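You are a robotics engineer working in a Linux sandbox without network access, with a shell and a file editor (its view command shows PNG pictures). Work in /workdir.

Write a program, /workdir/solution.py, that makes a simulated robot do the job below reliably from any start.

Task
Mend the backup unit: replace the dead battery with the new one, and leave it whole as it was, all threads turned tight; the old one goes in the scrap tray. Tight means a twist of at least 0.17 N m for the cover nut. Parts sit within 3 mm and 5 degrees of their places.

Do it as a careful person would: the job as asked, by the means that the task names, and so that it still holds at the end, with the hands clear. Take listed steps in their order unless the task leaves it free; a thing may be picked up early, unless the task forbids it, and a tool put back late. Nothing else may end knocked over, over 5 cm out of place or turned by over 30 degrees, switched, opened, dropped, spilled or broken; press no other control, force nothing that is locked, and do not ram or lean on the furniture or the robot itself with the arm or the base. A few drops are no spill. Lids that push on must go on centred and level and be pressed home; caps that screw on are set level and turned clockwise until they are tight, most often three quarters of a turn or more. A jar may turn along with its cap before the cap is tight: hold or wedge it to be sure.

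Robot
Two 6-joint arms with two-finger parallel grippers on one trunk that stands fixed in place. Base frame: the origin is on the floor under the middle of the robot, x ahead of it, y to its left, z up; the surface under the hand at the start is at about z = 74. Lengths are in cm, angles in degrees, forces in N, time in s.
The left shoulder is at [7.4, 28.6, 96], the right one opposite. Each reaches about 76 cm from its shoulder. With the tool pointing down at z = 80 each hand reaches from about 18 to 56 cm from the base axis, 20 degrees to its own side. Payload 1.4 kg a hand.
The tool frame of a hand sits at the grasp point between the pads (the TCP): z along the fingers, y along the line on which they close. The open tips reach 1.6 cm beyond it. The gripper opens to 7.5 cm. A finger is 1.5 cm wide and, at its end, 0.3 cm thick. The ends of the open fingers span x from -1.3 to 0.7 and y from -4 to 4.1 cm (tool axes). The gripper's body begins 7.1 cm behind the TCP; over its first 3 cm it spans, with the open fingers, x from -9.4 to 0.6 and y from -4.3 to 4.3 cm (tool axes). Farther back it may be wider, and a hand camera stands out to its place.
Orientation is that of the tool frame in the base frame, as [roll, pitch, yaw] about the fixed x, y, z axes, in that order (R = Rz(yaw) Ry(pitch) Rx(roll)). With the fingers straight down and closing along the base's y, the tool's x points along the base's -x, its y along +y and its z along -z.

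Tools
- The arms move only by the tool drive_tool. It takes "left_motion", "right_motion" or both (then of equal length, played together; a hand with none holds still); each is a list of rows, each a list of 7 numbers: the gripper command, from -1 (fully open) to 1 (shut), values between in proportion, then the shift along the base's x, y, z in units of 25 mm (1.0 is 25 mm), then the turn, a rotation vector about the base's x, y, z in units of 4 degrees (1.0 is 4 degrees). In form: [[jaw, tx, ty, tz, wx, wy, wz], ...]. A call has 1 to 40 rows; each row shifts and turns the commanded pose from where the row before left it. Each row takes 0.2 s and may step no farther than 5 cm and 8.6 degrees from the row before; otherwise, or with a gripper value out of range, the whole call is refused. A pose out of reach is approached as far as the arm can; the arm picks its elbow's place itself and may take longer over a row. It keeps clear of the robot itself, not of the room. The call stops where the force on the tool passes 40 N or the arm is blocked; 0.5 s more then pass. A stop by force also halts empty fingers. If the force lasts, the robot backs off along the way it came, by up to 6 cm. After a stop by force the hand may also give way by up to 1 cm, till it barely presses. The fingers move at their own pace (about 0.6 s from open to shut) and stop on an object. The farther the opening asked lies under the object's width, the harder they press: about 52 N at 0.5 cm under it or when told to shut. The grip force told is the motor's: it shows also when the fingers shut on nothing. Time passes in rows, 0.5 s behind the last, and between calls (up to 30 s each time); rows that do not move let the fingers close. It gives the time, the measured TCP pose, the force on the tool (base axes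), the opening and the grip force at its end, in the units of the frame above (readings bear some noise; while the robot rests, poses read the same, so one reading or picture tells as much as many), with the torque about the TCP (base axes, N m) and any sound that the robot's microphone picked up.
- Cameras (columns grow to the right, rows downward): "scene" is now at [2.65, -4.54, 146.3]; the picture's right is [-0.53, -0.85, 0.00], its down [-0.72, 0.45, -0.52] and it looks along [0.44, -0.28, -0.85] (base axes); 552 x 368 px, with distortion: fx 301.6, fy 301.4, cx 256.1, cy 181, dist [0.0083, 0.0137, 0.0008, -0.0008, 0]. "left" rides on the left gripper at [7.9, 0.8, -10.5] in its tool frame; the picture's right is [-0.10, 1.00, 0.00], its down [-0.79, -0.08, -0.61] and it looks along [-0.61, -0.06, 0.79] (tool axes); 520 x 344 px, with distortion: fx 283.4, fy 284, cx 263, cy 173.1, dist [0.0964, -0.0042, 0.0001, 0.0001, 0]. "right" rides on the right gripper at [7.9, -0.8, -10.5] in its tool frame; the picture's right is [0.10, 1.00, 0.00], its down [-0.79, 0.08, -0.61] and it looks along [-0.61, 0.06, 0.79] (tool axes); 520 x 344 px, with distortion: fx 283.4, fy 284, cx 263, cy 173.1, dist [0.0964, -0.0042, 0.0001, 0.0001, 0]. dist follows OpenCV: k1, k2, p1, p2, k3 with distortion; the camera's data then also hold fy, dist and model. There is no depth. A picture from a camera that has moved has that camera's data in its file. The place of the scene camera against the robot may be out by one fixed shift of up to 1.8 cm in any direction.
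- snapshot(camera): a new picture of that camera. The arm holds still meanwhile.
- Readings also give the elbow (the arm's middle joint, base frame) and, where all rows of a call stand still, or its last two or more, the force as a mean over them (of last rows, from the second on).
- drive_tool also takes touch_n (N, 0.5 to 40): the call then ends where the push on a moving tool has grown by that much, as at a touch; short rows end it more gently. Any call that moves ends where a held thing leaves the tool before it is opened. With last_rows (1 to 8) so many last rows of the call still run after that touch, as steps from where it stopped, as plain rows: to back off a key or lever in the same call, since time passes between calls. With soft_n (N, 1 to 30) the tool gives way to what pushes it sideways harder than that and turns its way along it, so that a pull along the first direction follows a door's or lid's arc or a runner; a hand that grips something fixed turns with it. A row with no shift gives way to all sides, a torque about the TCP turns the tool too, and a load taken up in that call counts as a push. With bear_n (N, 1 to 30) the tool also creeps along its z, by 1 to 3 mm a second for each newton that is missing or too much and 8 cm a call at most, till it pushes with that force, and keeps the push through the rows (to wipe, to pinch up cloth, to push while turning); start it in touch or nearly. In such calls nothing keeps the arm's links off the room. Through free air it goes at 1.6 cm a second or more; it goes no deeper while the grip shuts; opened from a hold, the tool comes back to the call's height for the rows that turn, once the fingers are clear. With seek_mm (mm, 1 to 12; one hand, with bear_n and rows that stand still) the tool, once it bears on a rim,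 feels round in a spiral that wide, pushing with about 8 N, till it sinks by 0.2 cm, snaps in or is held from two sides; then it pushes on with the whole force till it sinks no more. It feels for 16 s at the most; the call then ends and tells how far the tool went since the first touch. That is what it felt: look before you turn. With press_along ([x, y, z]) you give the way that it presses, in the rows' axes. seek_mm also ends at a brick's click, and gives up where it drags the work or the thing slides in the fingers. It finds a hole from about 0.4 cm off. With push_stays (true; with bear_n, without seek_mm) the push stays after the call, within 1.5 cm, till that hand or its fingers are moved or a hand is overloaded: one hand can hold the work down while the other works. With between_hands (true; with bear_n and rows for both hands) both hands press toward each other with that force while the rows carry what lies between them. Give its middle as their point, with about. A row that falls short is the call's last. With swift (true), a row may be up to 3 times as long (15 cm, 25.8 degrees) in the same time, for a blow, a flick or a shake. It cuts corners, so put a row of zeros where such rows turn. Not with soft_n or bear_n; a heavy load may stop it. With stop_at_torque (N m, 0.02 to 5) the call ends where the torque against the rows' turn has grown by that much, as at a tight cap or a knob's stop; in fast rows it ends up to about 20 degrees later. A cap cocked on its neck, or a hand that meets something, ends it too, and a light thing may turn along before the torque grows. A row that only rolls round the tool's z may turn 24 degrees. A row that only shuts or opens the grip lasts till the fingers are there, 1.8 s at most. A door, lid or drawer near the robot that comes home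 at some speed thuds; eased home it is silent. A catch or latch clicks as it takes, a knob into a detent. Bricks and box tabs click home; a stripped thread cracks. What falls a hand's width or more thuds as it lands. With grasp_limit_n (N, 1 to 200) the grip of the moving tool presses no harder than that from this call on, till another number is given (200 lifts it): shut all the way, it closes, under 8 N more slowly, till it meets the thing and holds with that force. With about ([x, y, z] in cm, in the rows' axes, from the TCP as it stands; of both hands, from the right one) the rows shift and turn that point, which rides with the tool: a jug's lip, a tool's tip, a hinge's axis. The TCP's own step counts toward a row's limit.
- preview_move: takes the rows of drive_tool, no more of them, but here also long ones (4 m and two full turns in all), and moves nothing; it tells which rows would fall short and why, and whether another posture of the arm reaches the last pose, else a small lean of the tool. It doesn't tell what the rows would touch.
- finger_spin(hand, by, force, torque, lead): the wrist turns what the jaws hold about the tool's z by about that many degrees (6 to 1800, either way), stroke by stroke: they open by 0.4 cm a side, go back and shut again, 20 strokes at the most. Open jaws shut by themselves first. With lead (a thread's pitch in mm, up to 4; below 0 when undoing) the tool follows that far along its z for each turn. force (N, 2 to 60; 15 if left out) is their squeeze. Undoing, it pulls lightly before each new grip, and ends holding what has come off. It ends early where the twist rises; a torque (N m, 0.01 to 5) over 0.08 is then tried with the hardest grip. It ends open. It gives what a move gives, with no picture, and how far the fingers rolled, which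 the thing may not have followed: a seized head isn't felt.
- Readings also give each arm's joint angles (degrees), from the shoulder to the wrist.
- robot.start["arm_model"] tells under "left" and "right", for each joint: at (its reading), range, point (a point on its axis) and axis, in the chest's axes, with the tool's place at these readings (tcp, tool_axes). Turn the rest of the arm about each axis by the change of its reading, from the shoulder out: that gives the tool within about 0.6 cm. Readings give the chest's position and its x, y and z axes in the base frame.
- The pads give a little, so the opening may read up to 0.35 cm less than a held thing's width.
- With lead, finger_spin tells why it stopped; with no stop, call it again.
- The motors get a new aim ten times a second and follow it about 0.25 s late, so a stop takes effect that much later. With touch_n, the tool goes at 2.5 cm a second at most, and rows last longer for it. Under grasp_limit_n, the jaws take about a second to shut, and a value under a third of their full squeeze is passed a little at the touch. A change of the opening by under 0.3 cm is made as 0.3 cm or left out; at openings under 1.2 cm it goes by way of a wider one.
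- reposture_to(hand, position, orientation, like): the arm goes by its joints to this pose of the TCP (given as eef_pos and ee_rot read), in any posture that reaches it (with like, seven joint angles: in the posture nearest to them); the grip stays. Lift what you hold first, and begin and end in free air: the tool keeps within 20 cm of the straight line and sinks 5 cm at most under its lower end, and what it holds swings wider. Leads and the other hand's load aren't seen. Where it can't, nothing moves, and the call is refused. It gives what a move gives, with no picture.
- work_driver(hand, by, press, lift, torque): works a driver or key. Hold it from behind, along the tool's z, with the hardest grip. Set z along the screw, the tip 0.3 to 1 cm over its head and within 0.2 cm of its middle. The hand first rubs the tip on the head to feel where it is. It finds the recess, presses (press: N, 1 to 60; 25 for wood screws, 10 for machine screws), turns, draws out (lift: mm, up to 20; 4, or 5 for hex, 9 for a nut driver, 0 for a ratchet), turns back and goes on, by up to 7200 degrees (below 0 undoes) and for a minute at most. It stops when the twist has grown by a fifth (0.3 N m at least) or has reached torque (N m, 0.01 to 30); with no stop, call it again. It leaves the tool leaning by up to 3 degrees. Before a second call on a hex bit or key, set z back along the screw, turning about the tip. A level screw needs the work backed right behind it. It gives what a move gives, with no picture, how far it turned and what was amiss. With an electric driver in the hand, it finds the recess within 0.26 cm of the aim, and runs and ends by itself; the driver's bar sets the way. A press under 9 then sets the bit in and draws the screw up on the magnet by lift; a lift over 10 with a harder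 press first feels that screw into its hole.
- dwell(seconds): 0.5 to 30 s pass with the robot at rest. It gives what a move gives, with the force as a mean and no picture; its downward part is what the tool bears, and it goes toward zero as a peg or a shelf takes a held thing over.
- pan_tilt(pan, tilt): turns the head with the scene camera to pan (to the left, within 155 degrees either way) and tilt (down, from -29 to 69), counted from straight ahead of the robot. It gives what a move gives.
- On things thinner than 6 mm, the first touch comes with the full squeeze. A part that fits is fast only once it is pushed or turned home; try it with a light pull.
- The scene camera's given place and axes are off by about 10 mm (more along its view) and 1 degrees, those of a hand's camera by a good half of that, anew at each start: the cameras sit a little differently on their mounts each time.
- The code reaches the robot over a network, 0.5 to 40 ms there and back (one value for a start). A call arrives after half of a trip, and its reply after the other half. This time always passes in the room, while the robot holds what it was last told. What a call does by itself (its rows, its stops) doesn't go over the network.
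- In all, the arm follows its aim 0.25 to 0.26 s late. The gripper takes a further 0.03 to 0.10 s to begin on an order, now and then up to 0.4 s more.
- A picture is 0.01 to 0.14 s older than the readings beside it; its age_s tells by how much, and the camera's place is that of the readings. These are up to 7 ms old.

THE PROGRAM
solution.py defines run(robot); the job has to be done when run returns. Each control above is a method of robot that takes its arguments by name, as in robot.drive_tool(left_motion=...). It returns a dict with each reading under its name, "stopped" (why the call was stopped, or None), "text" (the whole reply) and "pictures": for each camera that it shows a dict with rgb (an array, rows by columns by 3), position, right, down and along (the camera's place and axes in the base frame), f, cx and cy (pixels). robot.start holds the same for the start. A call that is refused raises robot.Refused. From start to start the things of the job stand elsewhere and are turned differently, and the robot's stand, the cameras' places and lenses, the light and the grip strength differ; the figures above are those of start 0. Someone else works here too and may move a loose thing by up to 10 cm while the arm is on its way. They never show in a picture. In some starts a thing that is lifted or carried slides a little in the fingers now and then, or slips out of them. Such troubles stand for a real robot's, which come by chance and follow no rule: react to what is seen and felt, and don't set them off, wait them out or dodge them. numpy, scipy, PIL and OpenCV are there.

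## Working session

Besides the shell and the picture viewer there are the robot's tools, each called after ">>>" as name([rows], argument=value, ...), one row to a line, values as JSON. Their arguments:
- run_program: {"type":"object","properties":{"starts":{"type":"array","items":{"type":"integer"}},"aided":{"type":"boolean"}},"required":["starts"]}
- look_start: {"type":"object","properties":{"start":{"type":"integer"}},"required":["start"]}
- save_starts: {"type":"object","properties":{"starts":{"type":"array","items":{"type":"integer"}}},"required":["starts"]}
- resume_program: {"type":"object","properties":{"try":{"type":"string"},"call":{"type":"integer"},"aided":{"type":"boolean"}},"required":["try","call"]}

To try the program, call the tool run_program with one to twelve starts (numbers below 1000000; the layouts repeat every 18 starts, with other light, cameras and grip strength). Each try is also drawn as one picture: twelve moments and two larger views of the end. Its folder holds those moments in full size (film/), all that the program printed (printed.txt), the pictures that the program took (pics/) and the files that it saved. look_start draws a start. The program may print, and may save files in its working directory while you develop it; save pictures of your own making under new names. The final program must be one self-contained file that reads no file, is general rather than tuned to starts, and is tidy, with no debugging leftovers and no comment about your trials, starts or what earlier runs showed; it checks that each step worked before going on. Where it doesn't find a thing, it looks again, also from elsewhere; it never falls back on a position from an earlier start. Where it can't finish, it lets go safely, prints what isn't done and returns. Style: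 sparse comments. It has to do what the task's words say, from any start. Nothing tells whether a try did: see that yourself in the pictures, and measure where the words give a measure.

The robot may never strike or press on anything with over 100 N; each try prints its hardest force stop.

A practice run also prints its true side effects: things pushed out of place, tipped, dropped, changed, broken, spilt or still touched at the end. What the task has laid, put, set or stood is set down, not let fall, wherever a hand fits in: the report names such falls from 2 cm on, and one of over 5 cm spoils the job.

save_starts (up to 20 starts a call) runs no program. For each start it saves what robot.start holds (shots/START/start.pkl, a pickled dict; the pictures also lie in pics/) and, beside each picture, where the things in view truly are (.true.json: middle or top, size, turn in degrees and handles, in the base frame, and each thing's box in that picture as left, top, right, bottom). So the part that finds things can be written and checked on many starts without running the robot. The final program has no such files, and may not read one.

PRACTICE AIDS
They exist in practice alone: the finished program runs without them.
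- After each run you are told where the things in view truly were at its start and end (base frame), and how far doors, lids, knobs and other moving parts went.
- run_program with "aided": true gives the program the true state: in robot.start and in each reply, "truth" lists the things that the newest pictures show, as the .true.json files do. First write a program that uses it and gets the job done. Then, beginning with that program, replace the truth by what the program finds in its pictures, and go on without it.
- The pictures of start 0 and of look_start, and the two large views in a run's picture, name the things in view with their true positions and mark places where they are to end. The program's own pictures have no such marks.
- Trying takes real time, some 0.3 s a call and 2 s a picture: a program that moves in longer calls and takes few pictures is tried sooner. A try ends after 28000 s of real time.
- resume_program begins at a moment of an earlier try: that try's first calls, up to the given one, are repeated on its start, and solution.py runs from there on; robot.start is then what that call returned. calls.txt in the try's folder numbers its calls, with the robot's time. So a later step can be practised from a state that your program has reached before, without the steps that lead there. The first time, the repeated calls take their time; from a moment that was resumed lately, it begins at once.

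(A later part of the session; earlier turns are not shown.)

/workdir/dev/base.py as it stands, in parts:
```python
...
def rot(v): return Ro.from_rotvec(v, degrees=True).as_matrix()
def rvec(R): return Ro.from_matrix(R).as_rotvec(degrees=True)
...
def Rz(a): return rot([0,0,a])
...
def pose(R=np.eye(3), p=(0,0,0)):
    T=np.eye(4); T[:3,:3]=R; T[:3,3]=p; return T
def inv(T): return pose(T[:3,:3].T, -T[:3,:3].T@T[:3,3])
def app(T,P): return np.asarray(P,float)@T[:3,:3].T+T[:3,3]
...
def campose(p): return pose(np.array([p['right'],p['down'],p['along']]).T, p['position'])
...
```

View /workdir/tmp/a.png

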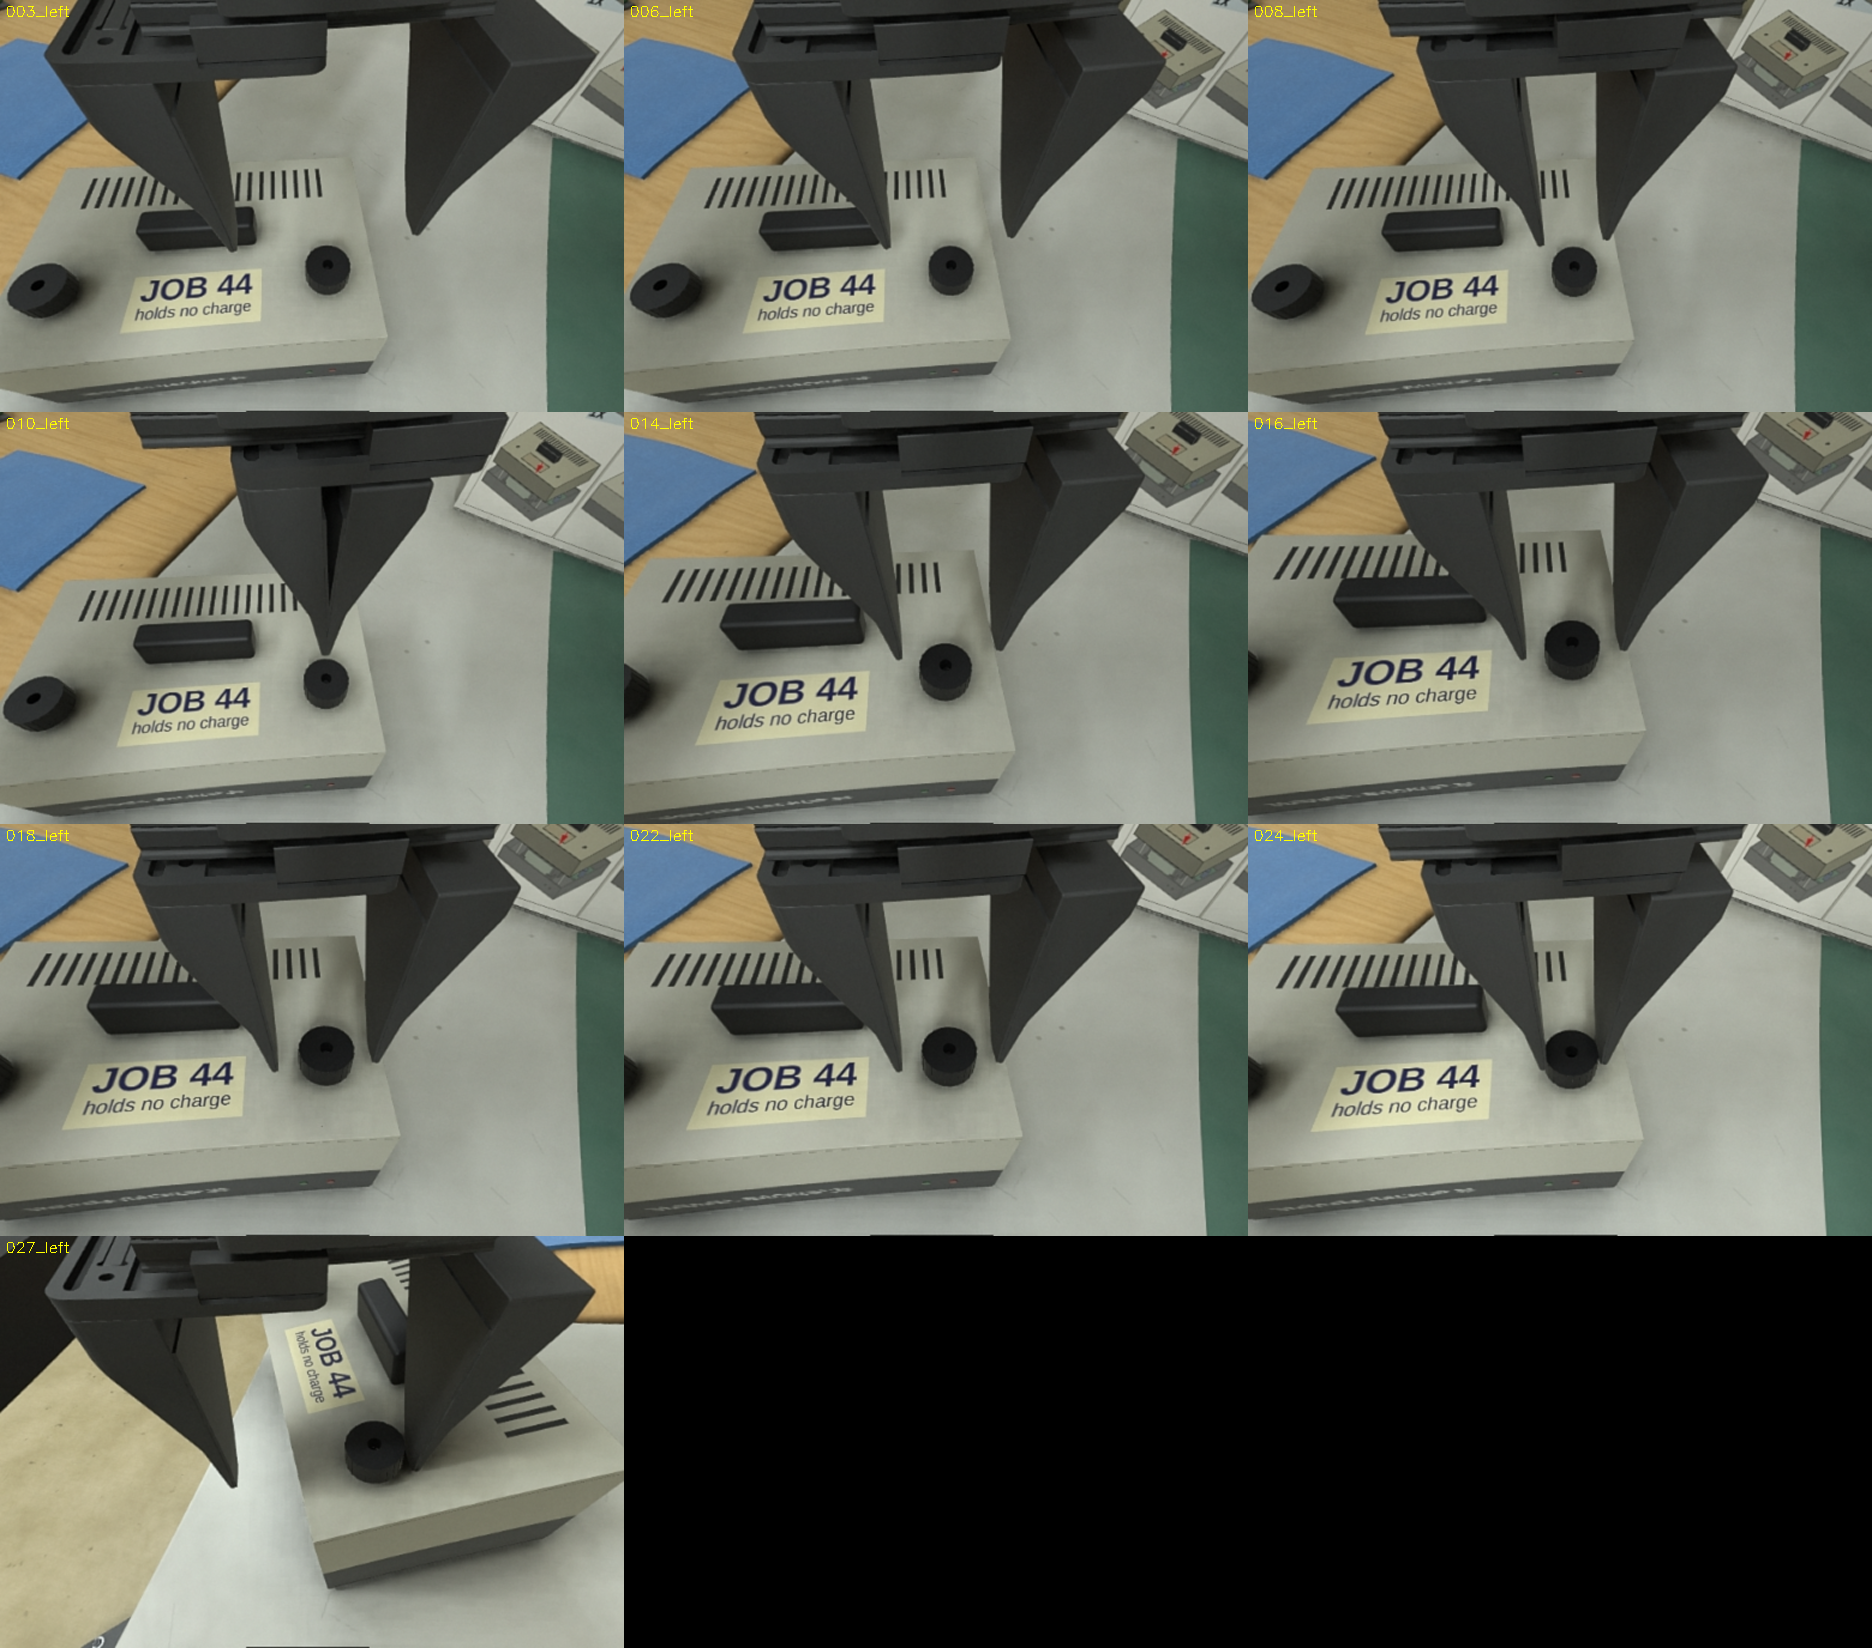

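```bash
cd /workdir; cat >> dev/base.py <<'E'
import cv2
def Kd(p): return np.array([[p['f'],0,p['cx']],[0,p['fy'],p['cy']],[0,0,1.]]), np.array(p['dist'],float)
def proj(p,Pc):
    Pc=np.asarray(Pc,float); z=np.maximum(Pc[...,2],1e-3); x=Pc[...,0]/z; y=Pc[...,1]/z
    k1,k2,p1,p2,k3=p['dist']; r=np.minimum(x*x+y*y,4); g=1+r*(k1+r*(k2+r*k3))
    return np.stack([(x*g+2*p1*x*y+p2*(r+2*x*x))*p['f']+p['cx'],(y*g+p1*(r+2*y*y)+2*p2*x*y)*p['fy']+p['cy']],-1)
def rays(p,uv):
    K,d=Kd(p); n=cv2.undistortPointsIter(np.asarray(uv,float).reshape(-1,1,2),K,d,None,None,(3,30,1e-9)).reshape(-1,2)
    return np.c_[n,np.ones(len(n))]
def load(run,i):
    import glob
    return pickle.load(open(glob.glob(f'/workdir/runs/{run:03d}_*/snap{i:03d}.pkl')[0],'rb'))
def rectify(p,Tco,z,xr,yr,s=50,grid=True,gain=1):
    xs=np.arange(xr[0],xr[1],1/s); ys=np.arange(yr[1],yr[0],-1/s)
    X,Y=np.meshgrid(xs,ys); uv=proj(p,app(Tco,np.stack([X,Y,X*0+z],-1))).astype('f4')
    im=cv2.remap(p['rgb'],uv[...,0],uv[...,1],cv2.INTER_CUBIC)[:,:,::-1].copy()
    if gain!=1: im=(255*(im/255.)**(1/gain)).astype('u1')
    if grid:
        for x in range(int(np.ceil(xr[0])),int(xr[1])+1):
            for y in range(int(np.ceil(yr[0])),int(yr[1])+1):
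                c=(int(round((x-xr[0])*s)),int(round((yr[1]-y)*s))); cv2.drawMarker(im,c,(0,0,255) if x%5 and y%5 else (255,0,0),0,5)
            cv2.putText(im,str(x),(int((x-xr[0])*s)-5,12),0,.4,(0,255,255),1)
        for y in range(int(np.ceil(yr[0])),int(yr[1])+1): cv2.putText(im,str(y),(2,int((yr[1]-y)*s)+4),0,.4,(0,255,255),1)
    return im
def pnp(p,P,uv,T0):
    from scipy.optimize import least_squares
    f=lambda x:(proj(p,app(T0@pose(rot(x[:3]),x[3:]),P))-uv).ravel()
    r=least_squares(f,np.zeros(6)); return T0@pose(rot(r.x[:3]),r.x[3:]), r.fun
def zoom(p,out,sc=3,gain=1,draw=None):
    im=p['rgb'][:,:,::-1]
    if gain!=1: im=(255*(im/255.)**(1/gain)).astype('u1')
    im=cv2.resize(im,None,fx=sc,fy=sc,interpolation=cv2.INTER_CUBIC)
    for x in range(0,p['rgb'].shape[1],20):
        cv2.line(im,(int((x+.5)*sc),0),(int((x+.5)*sc),6),(0,255,255)); cv2.putText(im,str(x),(int(x*sc)-10,18),0,.35,(0,255,255),1)
    for y in range(0,p['rgb'].shape[0],20):
        cv2.line(im,(0,int((y+.5)*sc)),(6,int((y+.5)*sc)),(0,255,255)); cv2.putText(im,str(y),(8,int(y*sc)+4),0,.35,(0,255,255),1)
    if out: cv2.imwrite(out,im)
    return im
E
cat > tmp/g.py <<'E'
import sys; sys.path.insert(0,'dev')
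from base import *
e=load(4,0); zoom(e['pic'],'tmp/a.png',3)
E
python3 tmp/g.py
```

```text
(no output)
```

View /workdir/tmp/a.png

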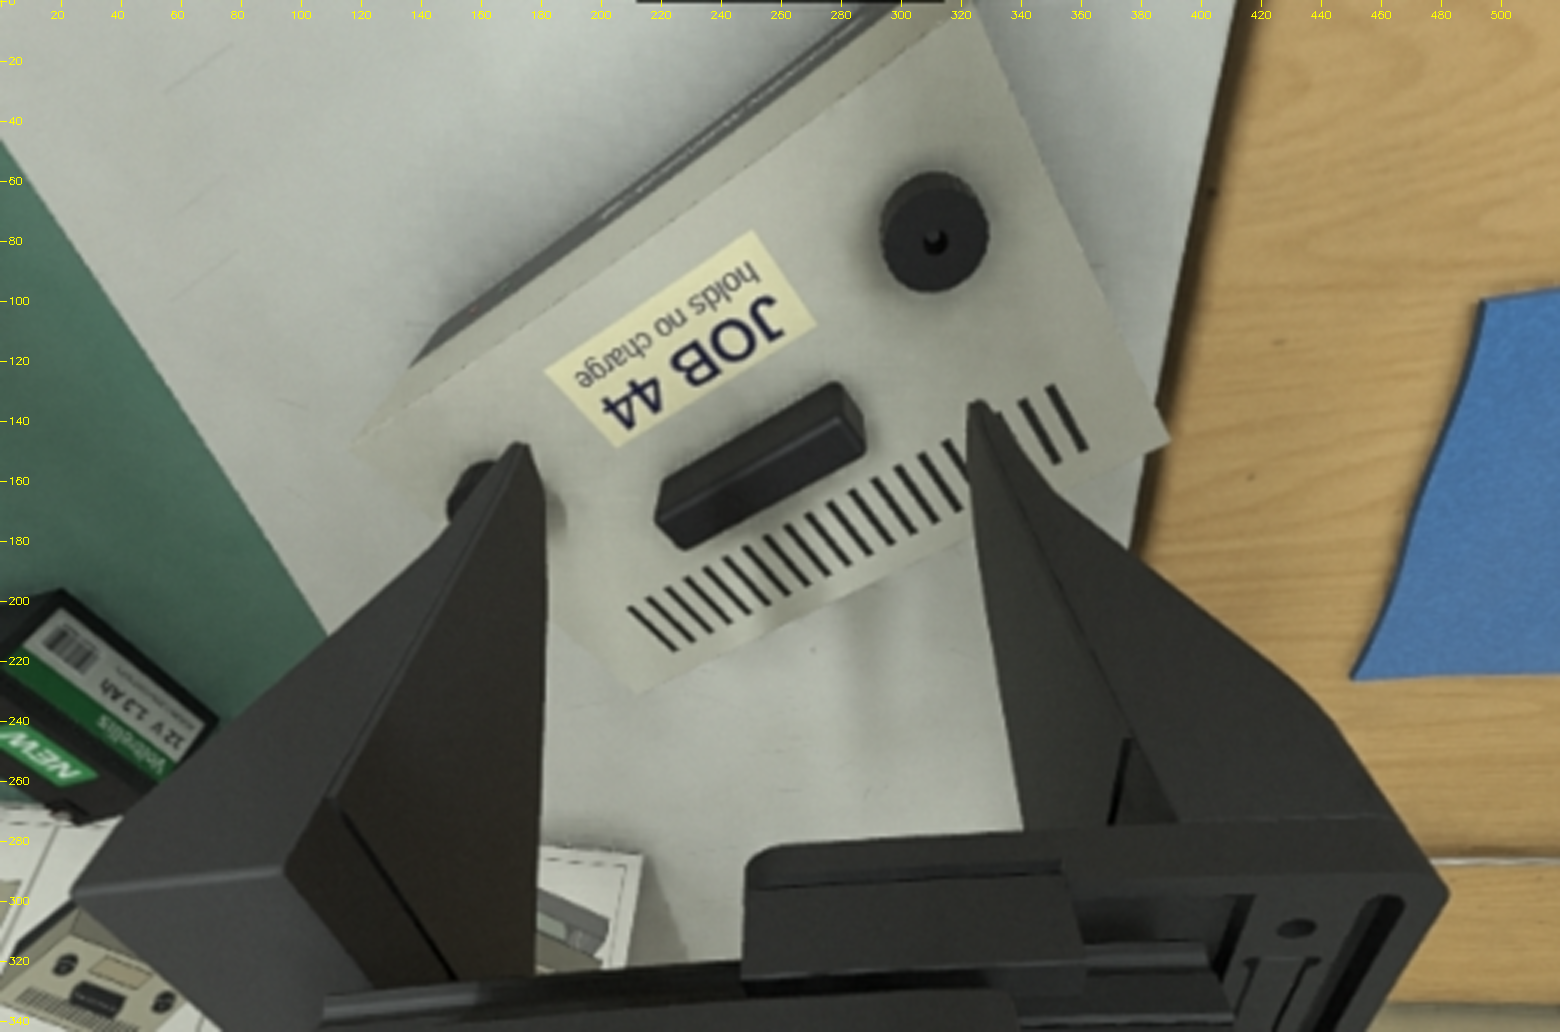

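```bash
cd /workdir; cat > tmp/g.py <<'E'
import sys; sys.path.insert(0,'dev')
from base import *
e=load(4,0); p=e['pic']
U=pose(Rz(-62),[41.5,34.4,74])
T0=inv(campose(p))@U
P=np.array([[-10,-6.5,8.8],[10,-6.5,8.8],[10,6.5,8.8],[-10,6.5,8.8],[-7.2,-3.05,10.4]])
uv=np.array([[967,10],[350,443],[638,696],[1171,441],[935,241]])/3-1/3
print(proj(p,app(T0,P)),uv)
T,res=pnp(p,P,uv,T0); print(res); d=inv(T0)@T; print(rvec(d[:3,:3]), (U@inv(T))[:3,3], p['position'])
cv2.imwrite('tmp/a.png',rectify(p,T,8.8,(-11,11),(-7.5,7.5),70))
E
python3 tmp/g.py
```

```text
[[331.76  -0.6 ]
 [116.55 153.88]
 [215.8  236.4 ]
 [397.77 148.83]
 [319.52  82.56]] [[322.     3.  ]
 [116.33 147.33]
 [212.33 231.67]
 [390.   146.67]
 [311.33  80.  ]]
[ 0.56 -1.4   0.8   0.53  0.01  0.16 -1.26  0.67 -0.27  0.55]
[ 1.51  0.32 -0.38] [ 28.42  36.77 104.6 ] [ 28.13  36.04 103.46]
```

View /workdir/tmp/a.png

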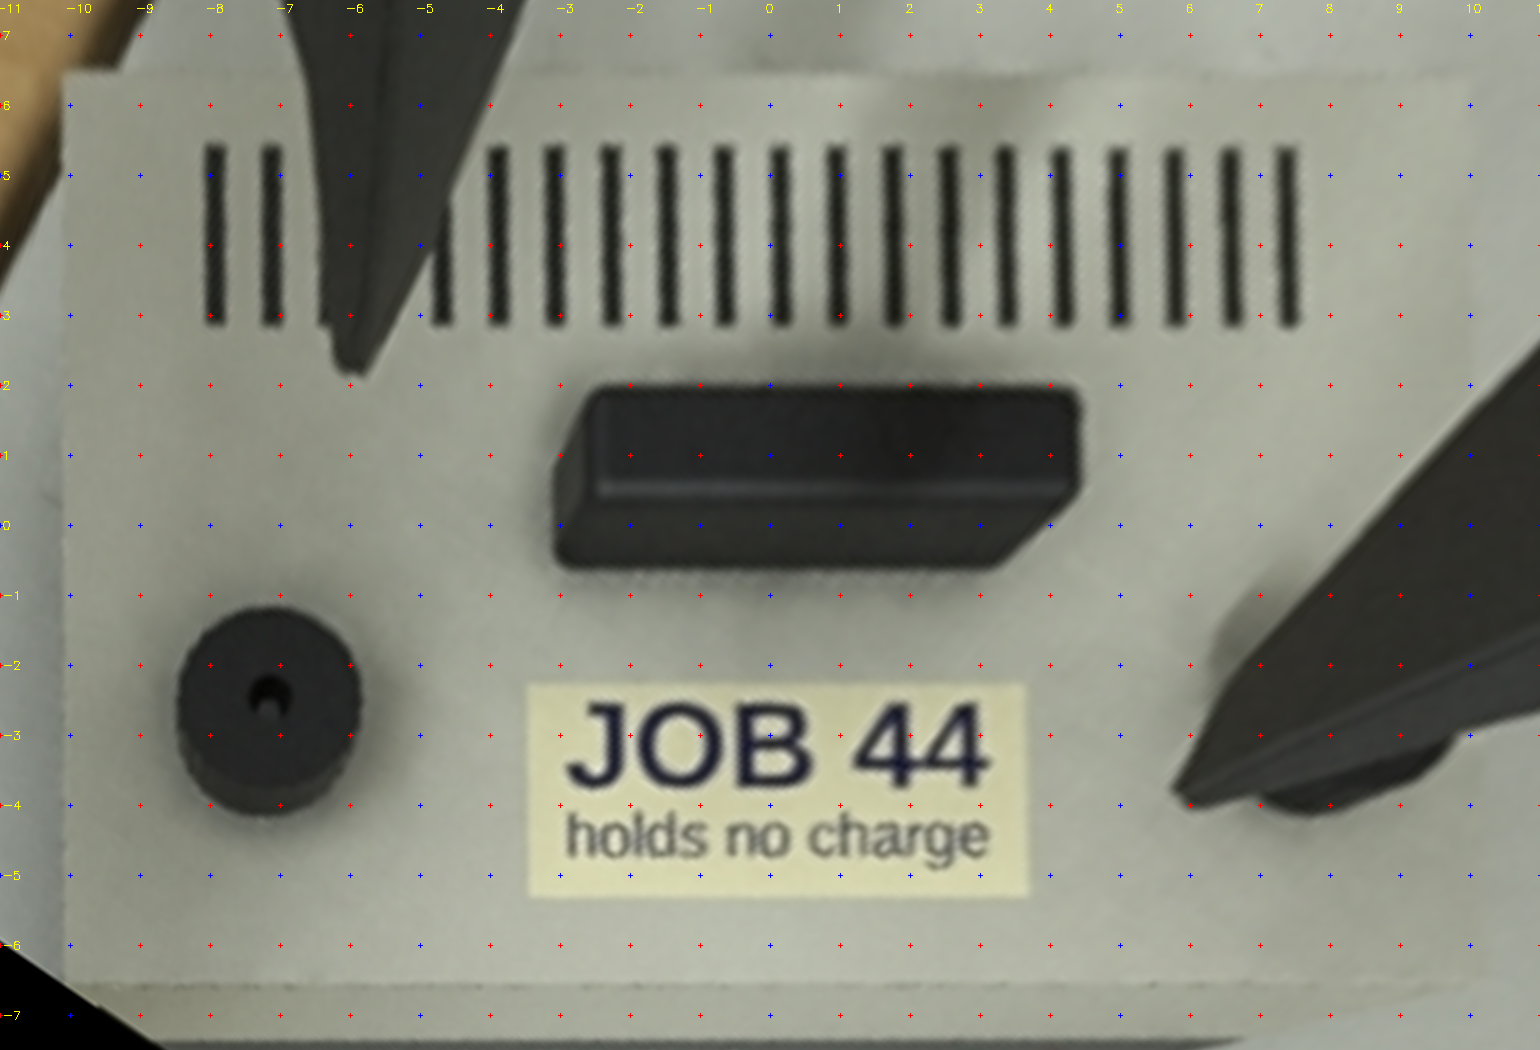

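```bash
cd /workdir; cat > dev/trk.py <<'E'
from base import *
from scipy.ndimage import gaussian_filter1d

class Part:
    """Coloured boxes, upright cylinders and flat prints, with sample points along their edges."""
    def __init__(s, step=.3):
        s.step=step; s.boxes=[]; s.cyls=[]; s.rows=[]
    def line(s,a,b,out,rad=0.,wt=1.,step=None):
        a,b=np.array(a,float),np.array(b,float); L=np.linalg.norm(b-a); n=max(1,int(round(L/(step or s.step))))
        for u in (np.arange(n)+.5)/n: s.rows.append([*(a+u*(b-a)),*((b-a)/L),*out,rad,wt])
    def box(s,x,y,z,col,rad=0.,wt=1.,step=None):
        lo,hi=np.array([x,y,z],float).T
        s.boxes.append([*lo,*hi,*col])
        if wt==0: return s
        for k in range(3):
            i,j=(k+1)%3,(k+2)%3
            if hi[k]-lo[k]<.05: continue
            for si in (-1,1):
                for sj in (-1,1):
                    if (hi[i]-lo[i]<.05 and si<0) or (hi[j]-lo[j]<.05 and sj<0): continue
                    a=(lo+hi)/2; out=np.zeros(3); out[i],out[j]=si,sj
                    a=a+out*((hi-lo)/2-rad); b=a.copy(); a[k],b[k]=lo[k]+rad,hi[k]-rad
                    s.line(a,b,out,rad,wt,step)
        return s
    def cyl(s,x,y,r,z,col,wt=1.,step=None):
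        s.cyls.append([x,y,r,*z,*col])
        if wt==0: return s
        n=max(10,int(2*np.pi*r/(step or s.step)))
        for h in z if z[1]-z[0]>.05 else z[1:]:
            for a in np.arange(n)*2*np.pi/n:
                c,d=np.cos(a),np.sin(a); s.rows.append([x+r*c,y+r*d,h,-d,c,0,c,d,0,0,wt])
        if z[1]-z[0]>.05:
            for sg in (1,-1): s.line([x,y,z[0]] if sg>0 else [x,y,z[1]],[x,y,z[1]] if sg>0 else [x,y,z[0]],[0,0,0],r,wt,step)
        return s
    def done(s):
        s.B=np.array(s.boxes,'f4').reshape(-1,9); s.C=np.array(s.cyls,'f4').reshape(-1,8); s.E=np.array(s.rows,float).reshape(-1,11)
        return s
    def cast(s,o,d):
        """Depth, colour and face number of what each ray meets first."""
        n=len(d); depth=np.full(n,np.inf); col=np.full((n,3),np.nan); face=np.full(n,-1); k=np.arange(n)
        d=np.where(np.abs(d)<1e-7,1e-7,d).astype('f4'); o=o.astype('f4')
        if len(s.B):
            near=[];far=[]
            for i in range(3):
                a=(s.B[:,i]-o[i])/d[:,i,None]; b=(s.B[:,3+i]-o[i])/d[:,i,None]
                near.append(np.minimum(a,b)); far.append(np.maximum(a,b))
            t=np.maximum(np.maximum(near[0],near[1]),near[2])
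            t[(t>np.minimum(np.minimum(far[0],far[1]),far[2]))|(t<0)]=np.inf
            m=t.argmin(1); depth=t[k,m].astype(float); hit=np.isfinite(depth)
            col[hit]=s.B[m[hit],6:]; face[hit]=(3*m+np.argmax([q[k,m] for q in near],0))[hit]
        if len(s.C):
            ox,oy=o[0]-s.C[:,0],o[1]-s.C[:,1]
            a=(d[:,0]**2+d[:,1]**2)[:,None]; b=d[:,:1]*ox+d[:,1:2]*oy; q=b*b-a*(ox*ox+oy*oy-s.C[:,2]**2)
            root=np.sqrt(np.maximum(q,0)); z0=(s.C[:,3]-o[2])/d[:,2:]; z1=(s.C[:,4]-o[2])/d[:,2:]
            side=(-b-root)/a; t=np.maximum(side,np.minimum(z0,z1))
            t[(q<0)|(t>np.minimum((root-b)/a,np.maximum(z0,z1)))|(t<0)]=np.inf
            m=t.argmin(1); hit=t[k,m]<depth; depth[hit]=t[k,m][hit]; col[hit]=s.C[m[hit],5:]
            face[hit]=(3*(len(s.B)+m)+(t[k,m]>side[k,m]))[hit]
        return depth,col,face

def cast(scene,d):
    depth=np.full(len(d),np.inf); col=np.full((len(d),3),np.nan); face=np.full(len(d),-1)
    for i,(part,T) in enumerate(scene):
        R=T[:3,:3]; t,c,f=part.cast(-R.T@T[:3,3],d@R); m=t<depth
        depth[m],col[m],face[m]=t[m],c[m],f[m]+1000*i
    return depth,col,face

def unit(v): return v/np.maximum(np.linalg.norm(v,axis=-1,keepdims=True),1e-9)

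def outline(pic,part,T,others=(),mask=None):
    """The part's edge points that show in the picture, and the colour step to expect at each."""
    E=part.E; P=app(T,E[:,:3]); D=E[:,3:6]@T[:3,:3].T; out=E[:,6:9]@T[:3,:3].T
    N=unit(np.cross(P,D)); side=(N*out).sum(1); N[side<0]*=-1
    isbox=np.abs(E[:,6:9]).sum(1)>1.9
    rad=E[:,9:10]
    sil=np.abs(side)>=.999
    P=P+np.where((isbox&~sil)[:,None],unit(out),N)*rad
    uv=proj(pic,P); h,w=pic['rgb'].shape[:2]
    keep=(P[:,2]>2)&(uv[:,0]>3)&(uv[:,0]<w-4)&(uv[:,1]>4)&(uv[:,1]<h-4)&(np.abs((unit(P)*D).sum(1))<.97)
    if mask is not None: keep[keep]=~mask[np.round(uv[keep,1]).astype(int),np.round(uv[keep,0]).astype(int)]
    P,N,D,E,isbox,sil=P[keep],N[keep],D[keep],E[keep],isbox[keep],sil[keep]
    dist=np.linalg.norm(P,axis=1); off=N*(.7*dist/pic['f']+.45*E[:,9]*(isbox&sil))[:,None]
    t,c,f=cast([(part,T),*others],unit(np.vstack([P-off,P+off]))); n=len(P)
    near=np.minimum(t[:n],t[n:]); slack=.25+E[:,9]+.008*dist
    keep=(f[:n]!=f[n:])&(np.abs(near-dist)<slack)&(np.where(t[:n]<t[n:],f[:n],f[n:])<1000)|(f[:n]!=f[n:])&(np.abs(t[:n]-dist)<slack)&(np.abs(t[n:]-dist)<slack)
    step=c[n:]-c[:n]
    for a,b,sg in ((c[:n],c[n:],1),(c[n:],c[:n],-1)):
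        m=np.isnan(b[:,0])&(a.max(1)<70); step[m]=60*sg
    step=np.nan_to_num(step); size=np.linalg.norm(step,axis=1)
    step[size<30]=0
    wt=E[:,10]*np.where(size<30,.4,1.)
    Ti=inv(T)
    return dict(P=app(Ti,P[keep]),D=D[keep]@T[:3,:3],N=N[keep]@T[:3,:3],step=unit(step[keep]),wt=wt[keep])

def normals(pic,o,T):
    P=app(T,o['P']); uv=proj(pic,P)
    t=unit(proj(pic,P+.02*o['D']@T[:3,:3].T)-uv); n=np.c_[-t[:,1],t[:,0]]
    n*=np.sign(((proj(pic,P+.02*o['N']@T[:3,:3].T)-uv)*n).sum(1))[:,None]
    return P,uv,n

def prepared(pic):
    if 'smooth' not in pic: pic['smooth']=cv2.GaussianBlur(pic['rgb'].astype('f4'),(0,0),.7)
    return pic['smooth']

def profiles(pic,o,uv,n,reach):
    s=np.arange(-reach-.5,reach+.75,.5); t=np.c_[n[:,1],-n[:,0]]; v=0
    for k in (-1,0,1):
        q=((uv+k*t)[:,None]+s[None,:,None]*n[:,None]).astype('f4')
        v=v+cv2.remap(prepared(pic),q[...,0],q[...,1],cv2.INTER_LINEAR,borderMode=cv2.BORDER_REPLICATE)/3
    g=v[:,2:]-v[:,:-2]
    known=np.abs(o['step']).sum(1)>0
    return s[1:-1],np.where(known[:,None],(g*o['step'][:,None]).sum(2),np.linalg.norm(g,axis=2))

def measure(pic,o,T,reach):
    P,uv,n=normals(pic,o,T); s,g=profiles(pic,o,uv,n,reach)
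    peak=np.zeros(g.shape,bool); peak[:,1:-1]=(g[:,1:-1]>=g[:,:-2])&(g[:,1:-1]>g[:,2:])
    score=np.where(peak,np.sqrt(np.maximum(g,0))*np.exp(-.5*(s/reach)**2*2),0)
    j=np.clip(score.argmax(1),1,len(s)-2); k=np.arange(len(j)); a,b,c=g[k,j-1],g[k,j],g[k,j+1]
    at=s[j]+.5*np.clip((a-c)/np.minimum(2*(a-2*b+c),-1e-6),-1,1)
    wt=o['wt']*(score.max(1)>0)*np.clip((b-2)/10,0,1)
    return uv+at[:,None]*n,n,wt

def jac(pic,o,T,n):
    P=app(T,o['P']); uv=proj(pic,P)
    G=np.stack([((proj(pic,P+1e-3*e)-uv)*n).sum(1)*1e3 for e in np.eye(3)],1)@T[:3,:3]
    return uv,np.c_[np.radians(np.cross(o['P'],G)),G]

def twist(x): return pose(rot(x[:3]),x[3:6])
def untwist(T): return np.r_[rvec(T[:3,:3]),T[:3,3]]

def refine(pic,part,T,sig,others=(),mask=None,reaches=(6,4,3,2,2),prior=None):
    prior=T if prior is None else prior; W=np.diag(1/np.array(sig,float)**2); H=W; fit=0; o=None
    for i,reach in enumerate(reaches):
        if i in (0,len(reaches)-2): o=outline(pic,part,T,others,mask)
        if len(o['P'])<8: return dict(T=T,H=W,fit=0,n=0,rms=9)
        at,n,wt=measure(pic,o,T,reach); dark=np.sign(o['step'].sum(1)); bias=0
        for it in range(3):
            uv,J=jac(pic,o,T,n); r=((at-uv)*n).sum(1); J=np.c_[J,dark]
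            w=wt/(1+((r-bias*dark)/(.25*reach))**2)**2
            H=J.T@(J*w[:,None]); b=J.T@(w*r); H[:6,:6]+=W; H[6,6]+=25; b[:6]-=W@untwist(inv(prior)@T)
            x=np.linalg.solve(H,b); T=T@twist(x); bias=x[6]
        r=r-bias*dark; fit=(wt*(np.abs(r)<1)).sum()/o['wt'].sum()
    return dict(T=T,H=H[:6,:6],fit=fit,n=len(r),rms=np.sqrt((w*r*r).sum()/max(w.sum(),1e-9)),bias=bias,o=o,at=at,w=w,r=r,nrm=n)

def draw(pic,res,sc=3,gain=1,im=None):
    if im is None: im=zoom(pic,None,sc,gain)
    if 'o' not in res: return im
    uv=proj(pic,app(res['T'],res['o']['P']))
    for q,a,w,w0 in zip(uv,res['at'],res['w'],res['o']['wt']):
        cv2.circle(im,tuple(np.round((q+.5)*sc-.5).astype(int)),1,(0,255,0) if w>.3*w0 else (0,0,255),-1)
    return im
E
cat > dev/models.py <<'E'
from trk import *
BEIGE=(170,172,152); BLACK=(38,38,38); CREAM=(218,215,170); GREY=(70,70,70); STEEL=(150,150,150)
def cover(g={}):
    g={**dict(x0=-8.0,pitch=.8,w=.27,y0=2.87,y1=5.4,lx=3.57,ly0=-5.3,ly1=-2.27,hx=3.1,hy=.6,hz=11,rad=.15,top=8.8,X=10,Y=6.5),**g}
    p=Part(.4); t=g['top']
    p.box((-g['X'],g['X']),(-g['Y'],g['Y']),(4,t),BEIGE)
    for i in range(20):
        x=g['x0']+g['pitch']*i; p.box((x,x+g['w']),(g['y0'],g['y1']),(t,t+.01),BLACK,step=.6)
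    p.box((-g['lx'],g['lx']),(g['ly0'],g['ly1']),(t,t+.01),CREAM)
    p.box((-g['hx'],g['hx']),(-g['hy'],g['hy']),(t-.3,g['hz']),BLACK,rad=g['rad'],step=.25)
    return p
def closed(g={}):
    p=cover(g); g={**dict(nx=7.2,ny=-3.0,nr=1.19,nz=10.4,z0=0),**g}
    p.box((-10,10),(-6.5,6.5),(g['z0'],4),GREY)
    for sx in (-1,1): p.cyl(sx*g['nx'],g['ny'],g['nr'],(8.8,g['nz']),BLACK,step=.2)
    return p.done()
E
cat > tmp/g.py <<'E'
import sys; sys.path.insert(0,'dev')
from models import *
M=closed()
U=pose(Rz(-62),[41.5,34.4,74])
X=pose(rot([0,0,0]),[0,0,0])
e=load(4,0); p=e['pic']
P=np.array([[-10,-6.5,8.8],[10,-6.5,8.8],[10,6.5,8.8],[-10,6.5,8.8],[-7.2,-3.05,10.4]])
uv=np.array([[967,10],[350,443],[638,696],[1171,441],[935,241]])/3-1/3
T0=inv(campose(p))@U
T,res=pnp(p,P,uv,T0)
X=T@inv(T0)
ims=[];out=[]
for i in range(11):
    e=load(4,i); p=e['pic']; t=time.time()
    best=None
    for dx in (0,-.5,.5):
      for dy in (0,-.5,.5):
        r=refine(p,M,X@inv(campose(p))@U@pose(p=[dx,dy,0]),[3,3,3,1,1,1],reaches=(10,6,4,3,2,2))
        if best is None or r['fit']>best['fit']: best=r
    r=best
    print(i,e['tag'],'%.2f'%(time.time()-t),'fit %.2f rms %.2f bias %.2f'%(r['fit'],r['rms'],r['bias']),r['n'],untwist(inv(campose(p))@U@inv(r['T'])), np.sqrt(np.diag(np.linalg.inv(r['H']))))
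    ims.append(draw(p,r,2)); out.append((p,r['T']))
pickle.dump(out,open('tmp/cov.pkl','wb'))
cv2.imwrite('tmp/a.png',np.vstack([np.hstack(ims[3:5]),np.hstack(ims[8:10])]))
E
python3 tmp/g.py
```

```text
0 0,0 0.18 fit 0.76 rms 0.17 bias 0.09 736 [-0.4  -0.31 -0.54  0.6   0.14 -0.51] [0.14 0.24 0.08 0.04 0.02 0.03]
1 0,0 0.17 fit 0.70 rms 0.17 bias 0.08 630 [-0.2  -0.42 -0.53  0.68  0.25 -0.52] [0.21 0.19 0.09 0.03 0.04 0.03]
2 0,20 0.18 fit 0.72 rms 0.20 bias 0.14 726 [-0.01 -0.27 -0.29  0.45  0.28 -0.5 ] [0.11 0.12 0.09 0.02 0.02 0.02]
3 40,0 0.19 fit 0.67 rms 0.20 bias 0.08 804 [ 0.53 -0.86 -0.67  0.74  0.37 -0.62] [0.11 0.21 0.07 0.03 0.01 0.02]
4 80,0 0.16 fit 0.70 rms 0.16 bias 0.07 629 [ 1.6   0.02  0.09  0.46  0.53 -0.8 ] [0.27 0.17 0.08 0.03 0.05 0.03]
5 105,0 0.16 fit 0.76 rms 0.18 bias 0.12 558 [ 1.68  0.81  0.43  0.36  0.54 -0.81] [0.23 0.16 0.1  0.03 0.04 0.03]
6 90,-25 0.16 fit 0.77 rms 0.15 bias 0.05 571 [ 2.    0.27  0.02  0.12  0.73 -0.82] [0.29 0.26 0.08 0.04 0.05 0.03]
7 -40,0 0.16 fit 0.70 rms 0.17 bias 0.10 551 [-0.81 -0.77 -0.75  0.95  0.14 -0.46] [0.22 0.17 0.09 0.04 0.03 0.03]
8 -80,0 0.17 fit 0.65 rms 0.20 bias 0.13 615 [-1.43  0.53 -0.17  0.69 -0.09 -0.4 ] [0.23 0.16 0.09 0.03 0.04 0.02]
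9 -100,0 0.17 fit 0.79 rms 0.22 bias 0.16 629 [-1.25  0.95  0.24  0.57 -0.1  -0.46] [0.2  0.17 0.08 0.03 0.03 0.02]
10 -90,-25 0.17 fit 0.75 rms 0.20 bias 0.10 567 [-1.48 -0.17 -0.21  0.97 -0.27 -0.43] [0.29 0.25 0.07 0.04 0.04 0.02]
```

View /workdir/tmp/a.png

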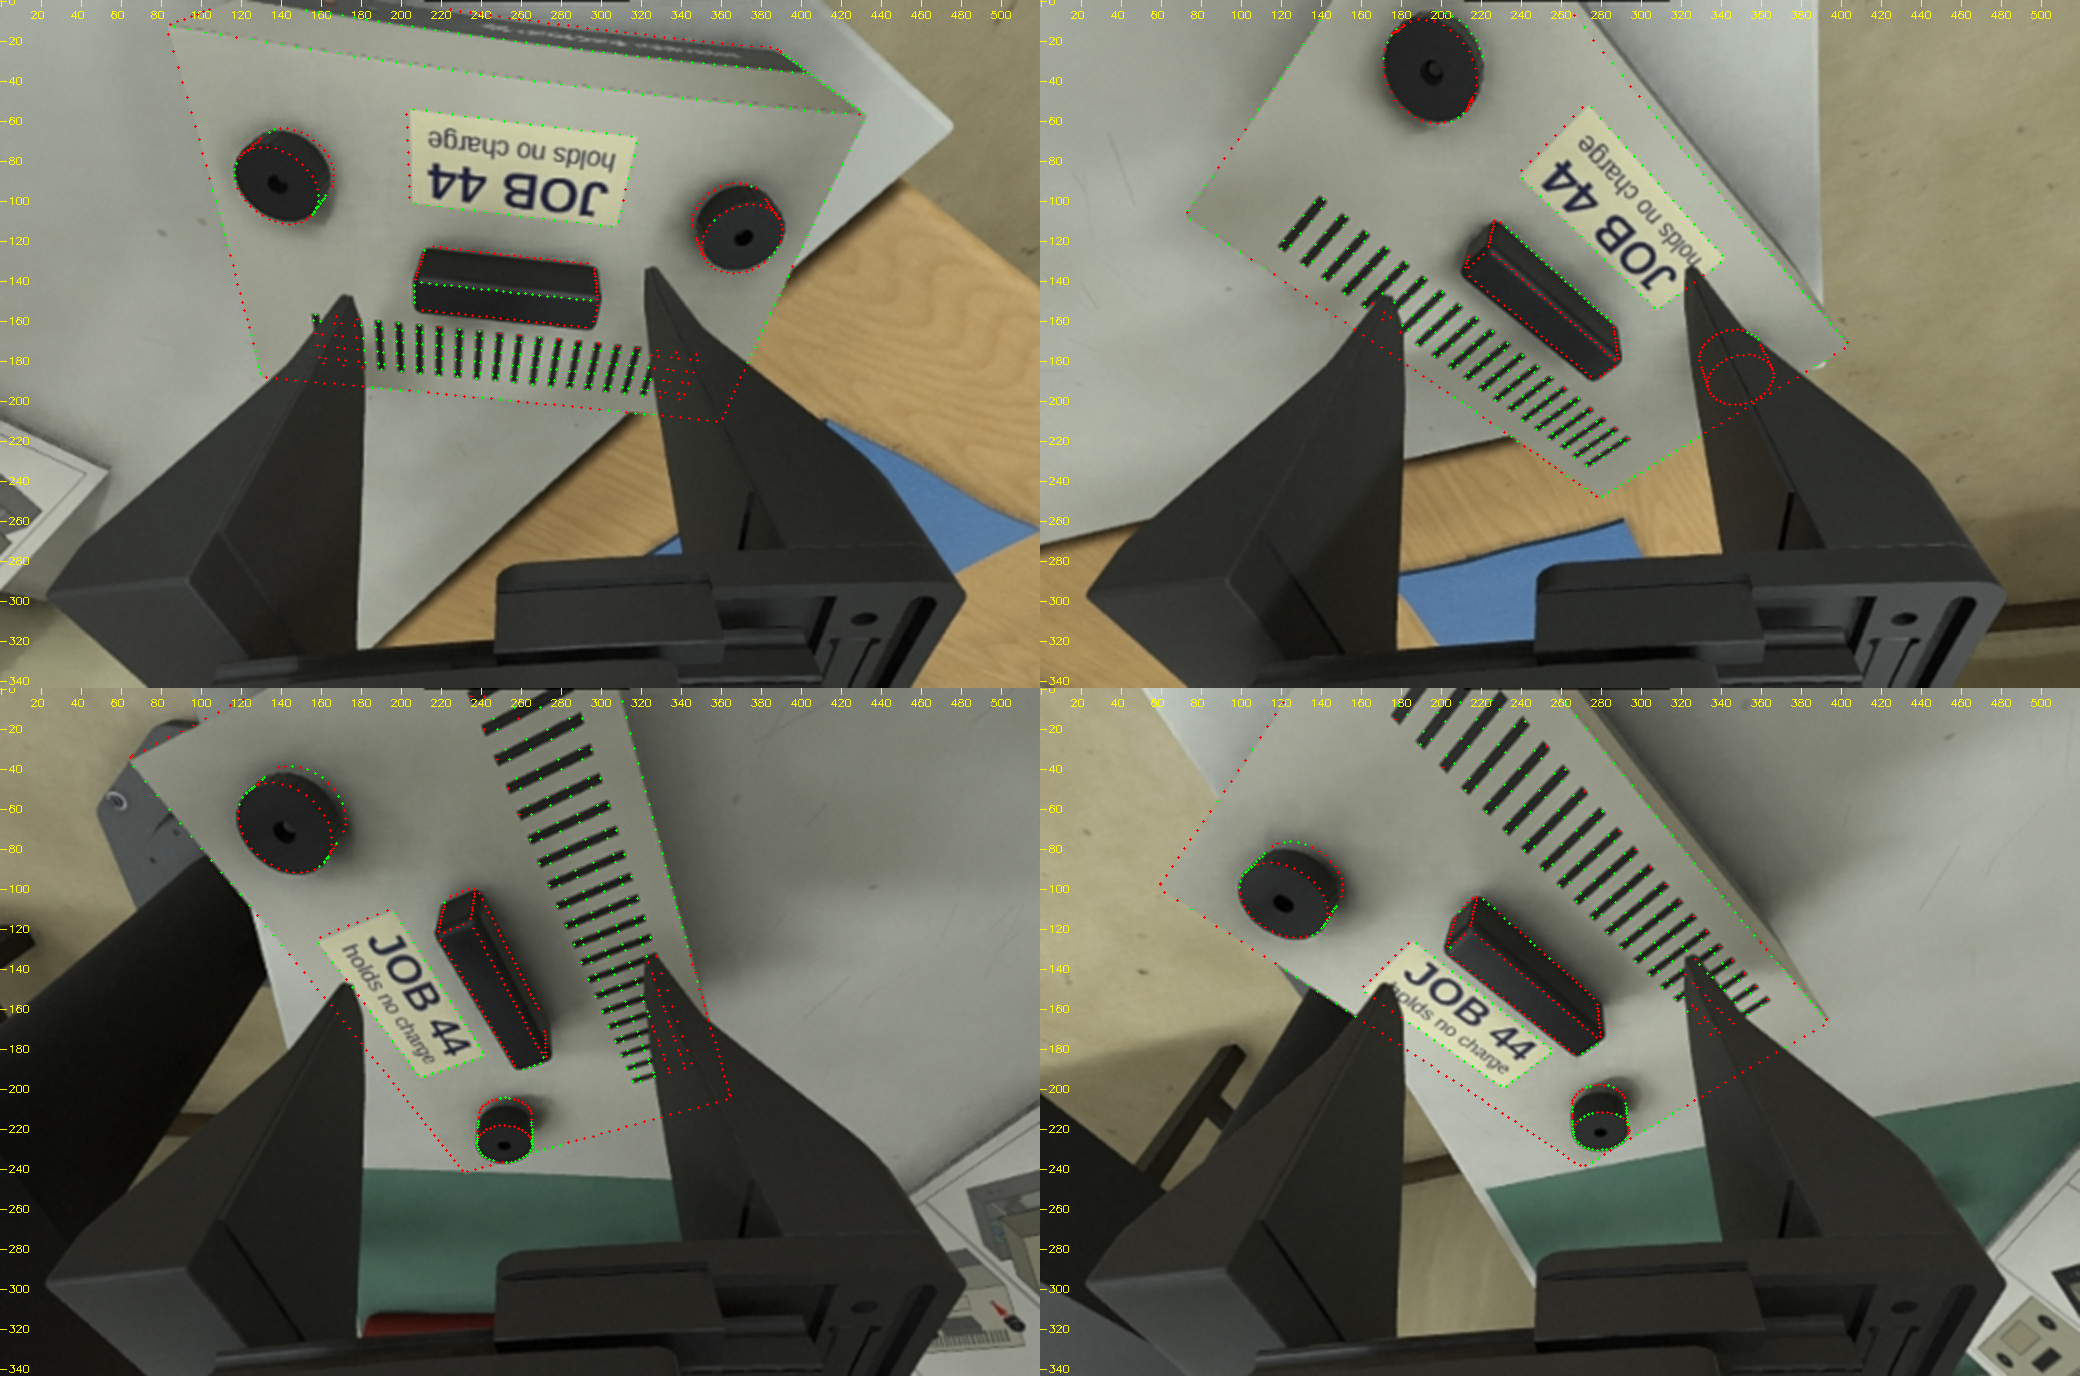

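```bash
cd /workdir; python3 - <<'E'
s=open('dev/trk.py').read()
s=s.replace("P,N,D,E,isbox,sil=P[keep],N[keep],D[keep],E[keep],isbox[keep],sil[keep]","idx=np.flatnonzero(keep); P,N,D,E,isbox,sil=P[keep],N[keep],D[keep],E[keep],isbox[keep],sil[keep]")
s=s.replace("return dict(P=app(Ti,P[keep]),","return dict(idx=idx[keep],P=app(Ti,P[keep]),")
open('dev/trk.py','w').write(s)
E
cat > dev/ba.py <<'E'
from models import *
def ba(build,g,views,intr=(),iters=(5,4,3,2,2,2),sig=.3,verbose=True,fixpose=False):
    """views: list of dict(pic,T,mask,others); g: dict of free params"""
    g=dict(g); keys=list(g); I=dict.fromkeys(intr,0.)
    def lens(p,I):
        q=dict(p); q['f']=p['f']*(1+I.get('f',0)/100); q['fy']=p['fy']*(1+I.get('f',0)/100+I.get('asp',0)/100); q['cx']=p['cx']+I.get('cx',0); q['cy']=p['cy']+I.get('cy',0)
        d=np.array(p['dist'],float); d[0]+=I.get('k1',0)/100; d[1]+=I.get('k2',0)/100; q['dist']=d; return q
    for reach in iters:
        M=build(g); dE=[]
        for k in keys:
            for eps in (1e-4,-1e-4):
                E2=build({**g,k:g[k]+eps}).E
                if E2.shape==M.E.shape: break
            dE.append((E2-M.E)/eps)
        ng=len(keys)+len(I); H=np.zeros((ng,ng)); b=np.zeros(ng); back=[]; tot=0;tw=0
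        for v in views:
            prepared(v['pic']); p=lens(v['pic'],I); T=v['T']
            o=outline(p,M,T,v.get('others',()),v.get('mask')); at,n,wt=measure(p,o,T,reach)
            uv,J=jac(p,o,T,n); r=((at-uv)*n).sum(1); dark=np.sign(o['step'].sum(1)); G=J[:,3:6]
            Jg=[]
            for d in dE:
                d=d[o['idx']]; E=M.E[o['idx']]; off=(o['P']-E[:,:3])/np.maximum(E[:,9:10],1e-6)
                Jg.append((G*(d[:,:3]+off*d[:,9:10])).sum(1))
            for k in I: Jg.append(((proj(lens(v['pic'],{**I,k:I[k]+1e-3}),app(T,o['P']))-uv)*n).sum(1)*1e3)
            Jg=np.array(Jg).T.reshape(len(r),ng); J=np.c_[J,dark]
            w=wt/(1+((r-v.get('bias',0)*dark)/(.3*reach))**2)**(1 if reach>2 else 2)
            A=J.T@(J*w[:,None])+np.diag([1e8 if fixpose else .01]*6+[25]); B=J.T@(Jg*w[:,None]); a=J.T@(w*r); Ai=np.linalg.inv(A)
            H+=Jg.T@(Jg*w[:,None])-B.T@Ai@B; b+=Jg.T@(w*r)-B.T@Ai@a; back.append((Ai,B,a)); tot+=(w*r*r).sum(); tw+=w.sum()
        H+=np.diag([1/sig**2]*len(keys)+[.01]*len(I)); x=np.linalg.solve(H,b)
        for v,(Ai,B,a) in zip(views,back):
            y=Ai@(a-B@x); v['T']=v['T']@twist(y); v['bias']=y[6]
        for k,d in zip(keys,x): g[k]+=d
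        for k,d in zip(I,x[len(keys):]): I[k]+=d
        if verbose: print('rms %.3f w %.0f'%(np.sqrt(tot/tw),tw))
    sd=np.sqrt(np.diag(np.linalg.inv(H)))*.3
    print(', '.join('%s=%.3f(%.3f)'%(k,v,s) for (k,v),s in zip([*g.items(),*I.items()],sd)))
    return g,I
E
cat > tmp/g2.py <<'E'
import sys; sys.path.insert(0,'dev')
from ba import *
g=dict(x0=-8.0,pitch=.8,w=.27,y0=2.87,y1=5.4,lx=3.57,ly0=-5.3,ly1=-2.27,hx=3.1,hy=.6,hz=11,rad=.15,ny=-3.0,nr=1.19,nz=10.4,nx=7.2)
for intr in [(),('f','cx','cy','k1','asp')]:
    V=[dict(pic=p,T=T) for p,T in pickle.load(open('tmp/cov.pkl','rb'))]
    g2,I=ba(closed,g,V,intr,iters=(5,5,4,4,3,3,2,2,2))
    if not intr:
        M=closed(g2); ims=[draw(v['pic'],refine(v['pic'],M,v['T'],[3,3,3,1,1,1]),2) for v in V[2:4]]
cv2.imwrite('tmp/a.png',np.hstack(ims))
E
python3 tmp/g2.py
```

```text
rms 0.631 w 4214
rms 0.444 w 4286
rms 0.365 w 4158
rms 0.353 w 4184
rms 0.285 w 4080
rms 0.278 w 4104
rms 0.154 w 3687
rms 0.149 w 3712
rms 0.146 w 3728
x0=-8.001(0.003), pitch=0.802(0.000), w=0.280(0.003), y0=2.827(0.003), y1=5.420(0.003), lx=3.510(0.002), ly0=-5.304(0.002), ly1=-2.289(0.002), hx=3.236(0.008), hy=0.829(0.005), hz=11.291(0.008), rad=0.822(0.016), ny=-3.099(0.002), nr=1.214(0.001), nz=10.343(0.004), nx=7.212(0.002)
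rms 0.631 w 4214
rms 0.446 w 4270
rms 0.368 w 4152
rms 0.358 w 4153
rms 0.292 w 4073
rms 0.281 w 4079
rms 0.159 w 3653
rms 0.147 w 3709
rms 0.144 w 3726
x0=-8.004(0.003), pitch=0.802(0.000), w=0.280(0.003), y0=2.828(0.003), y1=5.422(0.003), lx=3.511(0.002), ly0=-5.304(0.003), ly1=-2.290(0.003), hx=3.236(0.008), hy=0.830(0.005), hz=11.286(0.009), rad=0.820(0.016), ny=-3.098(0.002), nr=1.213(0.001), nz=10.343(0.005), nx=7.212(0.002), f=-0.393(0.169), cx=-0.432(0.097), cy=-0.797(0.493), k1=0.191(0.144), asp=0.084(0.071)
```

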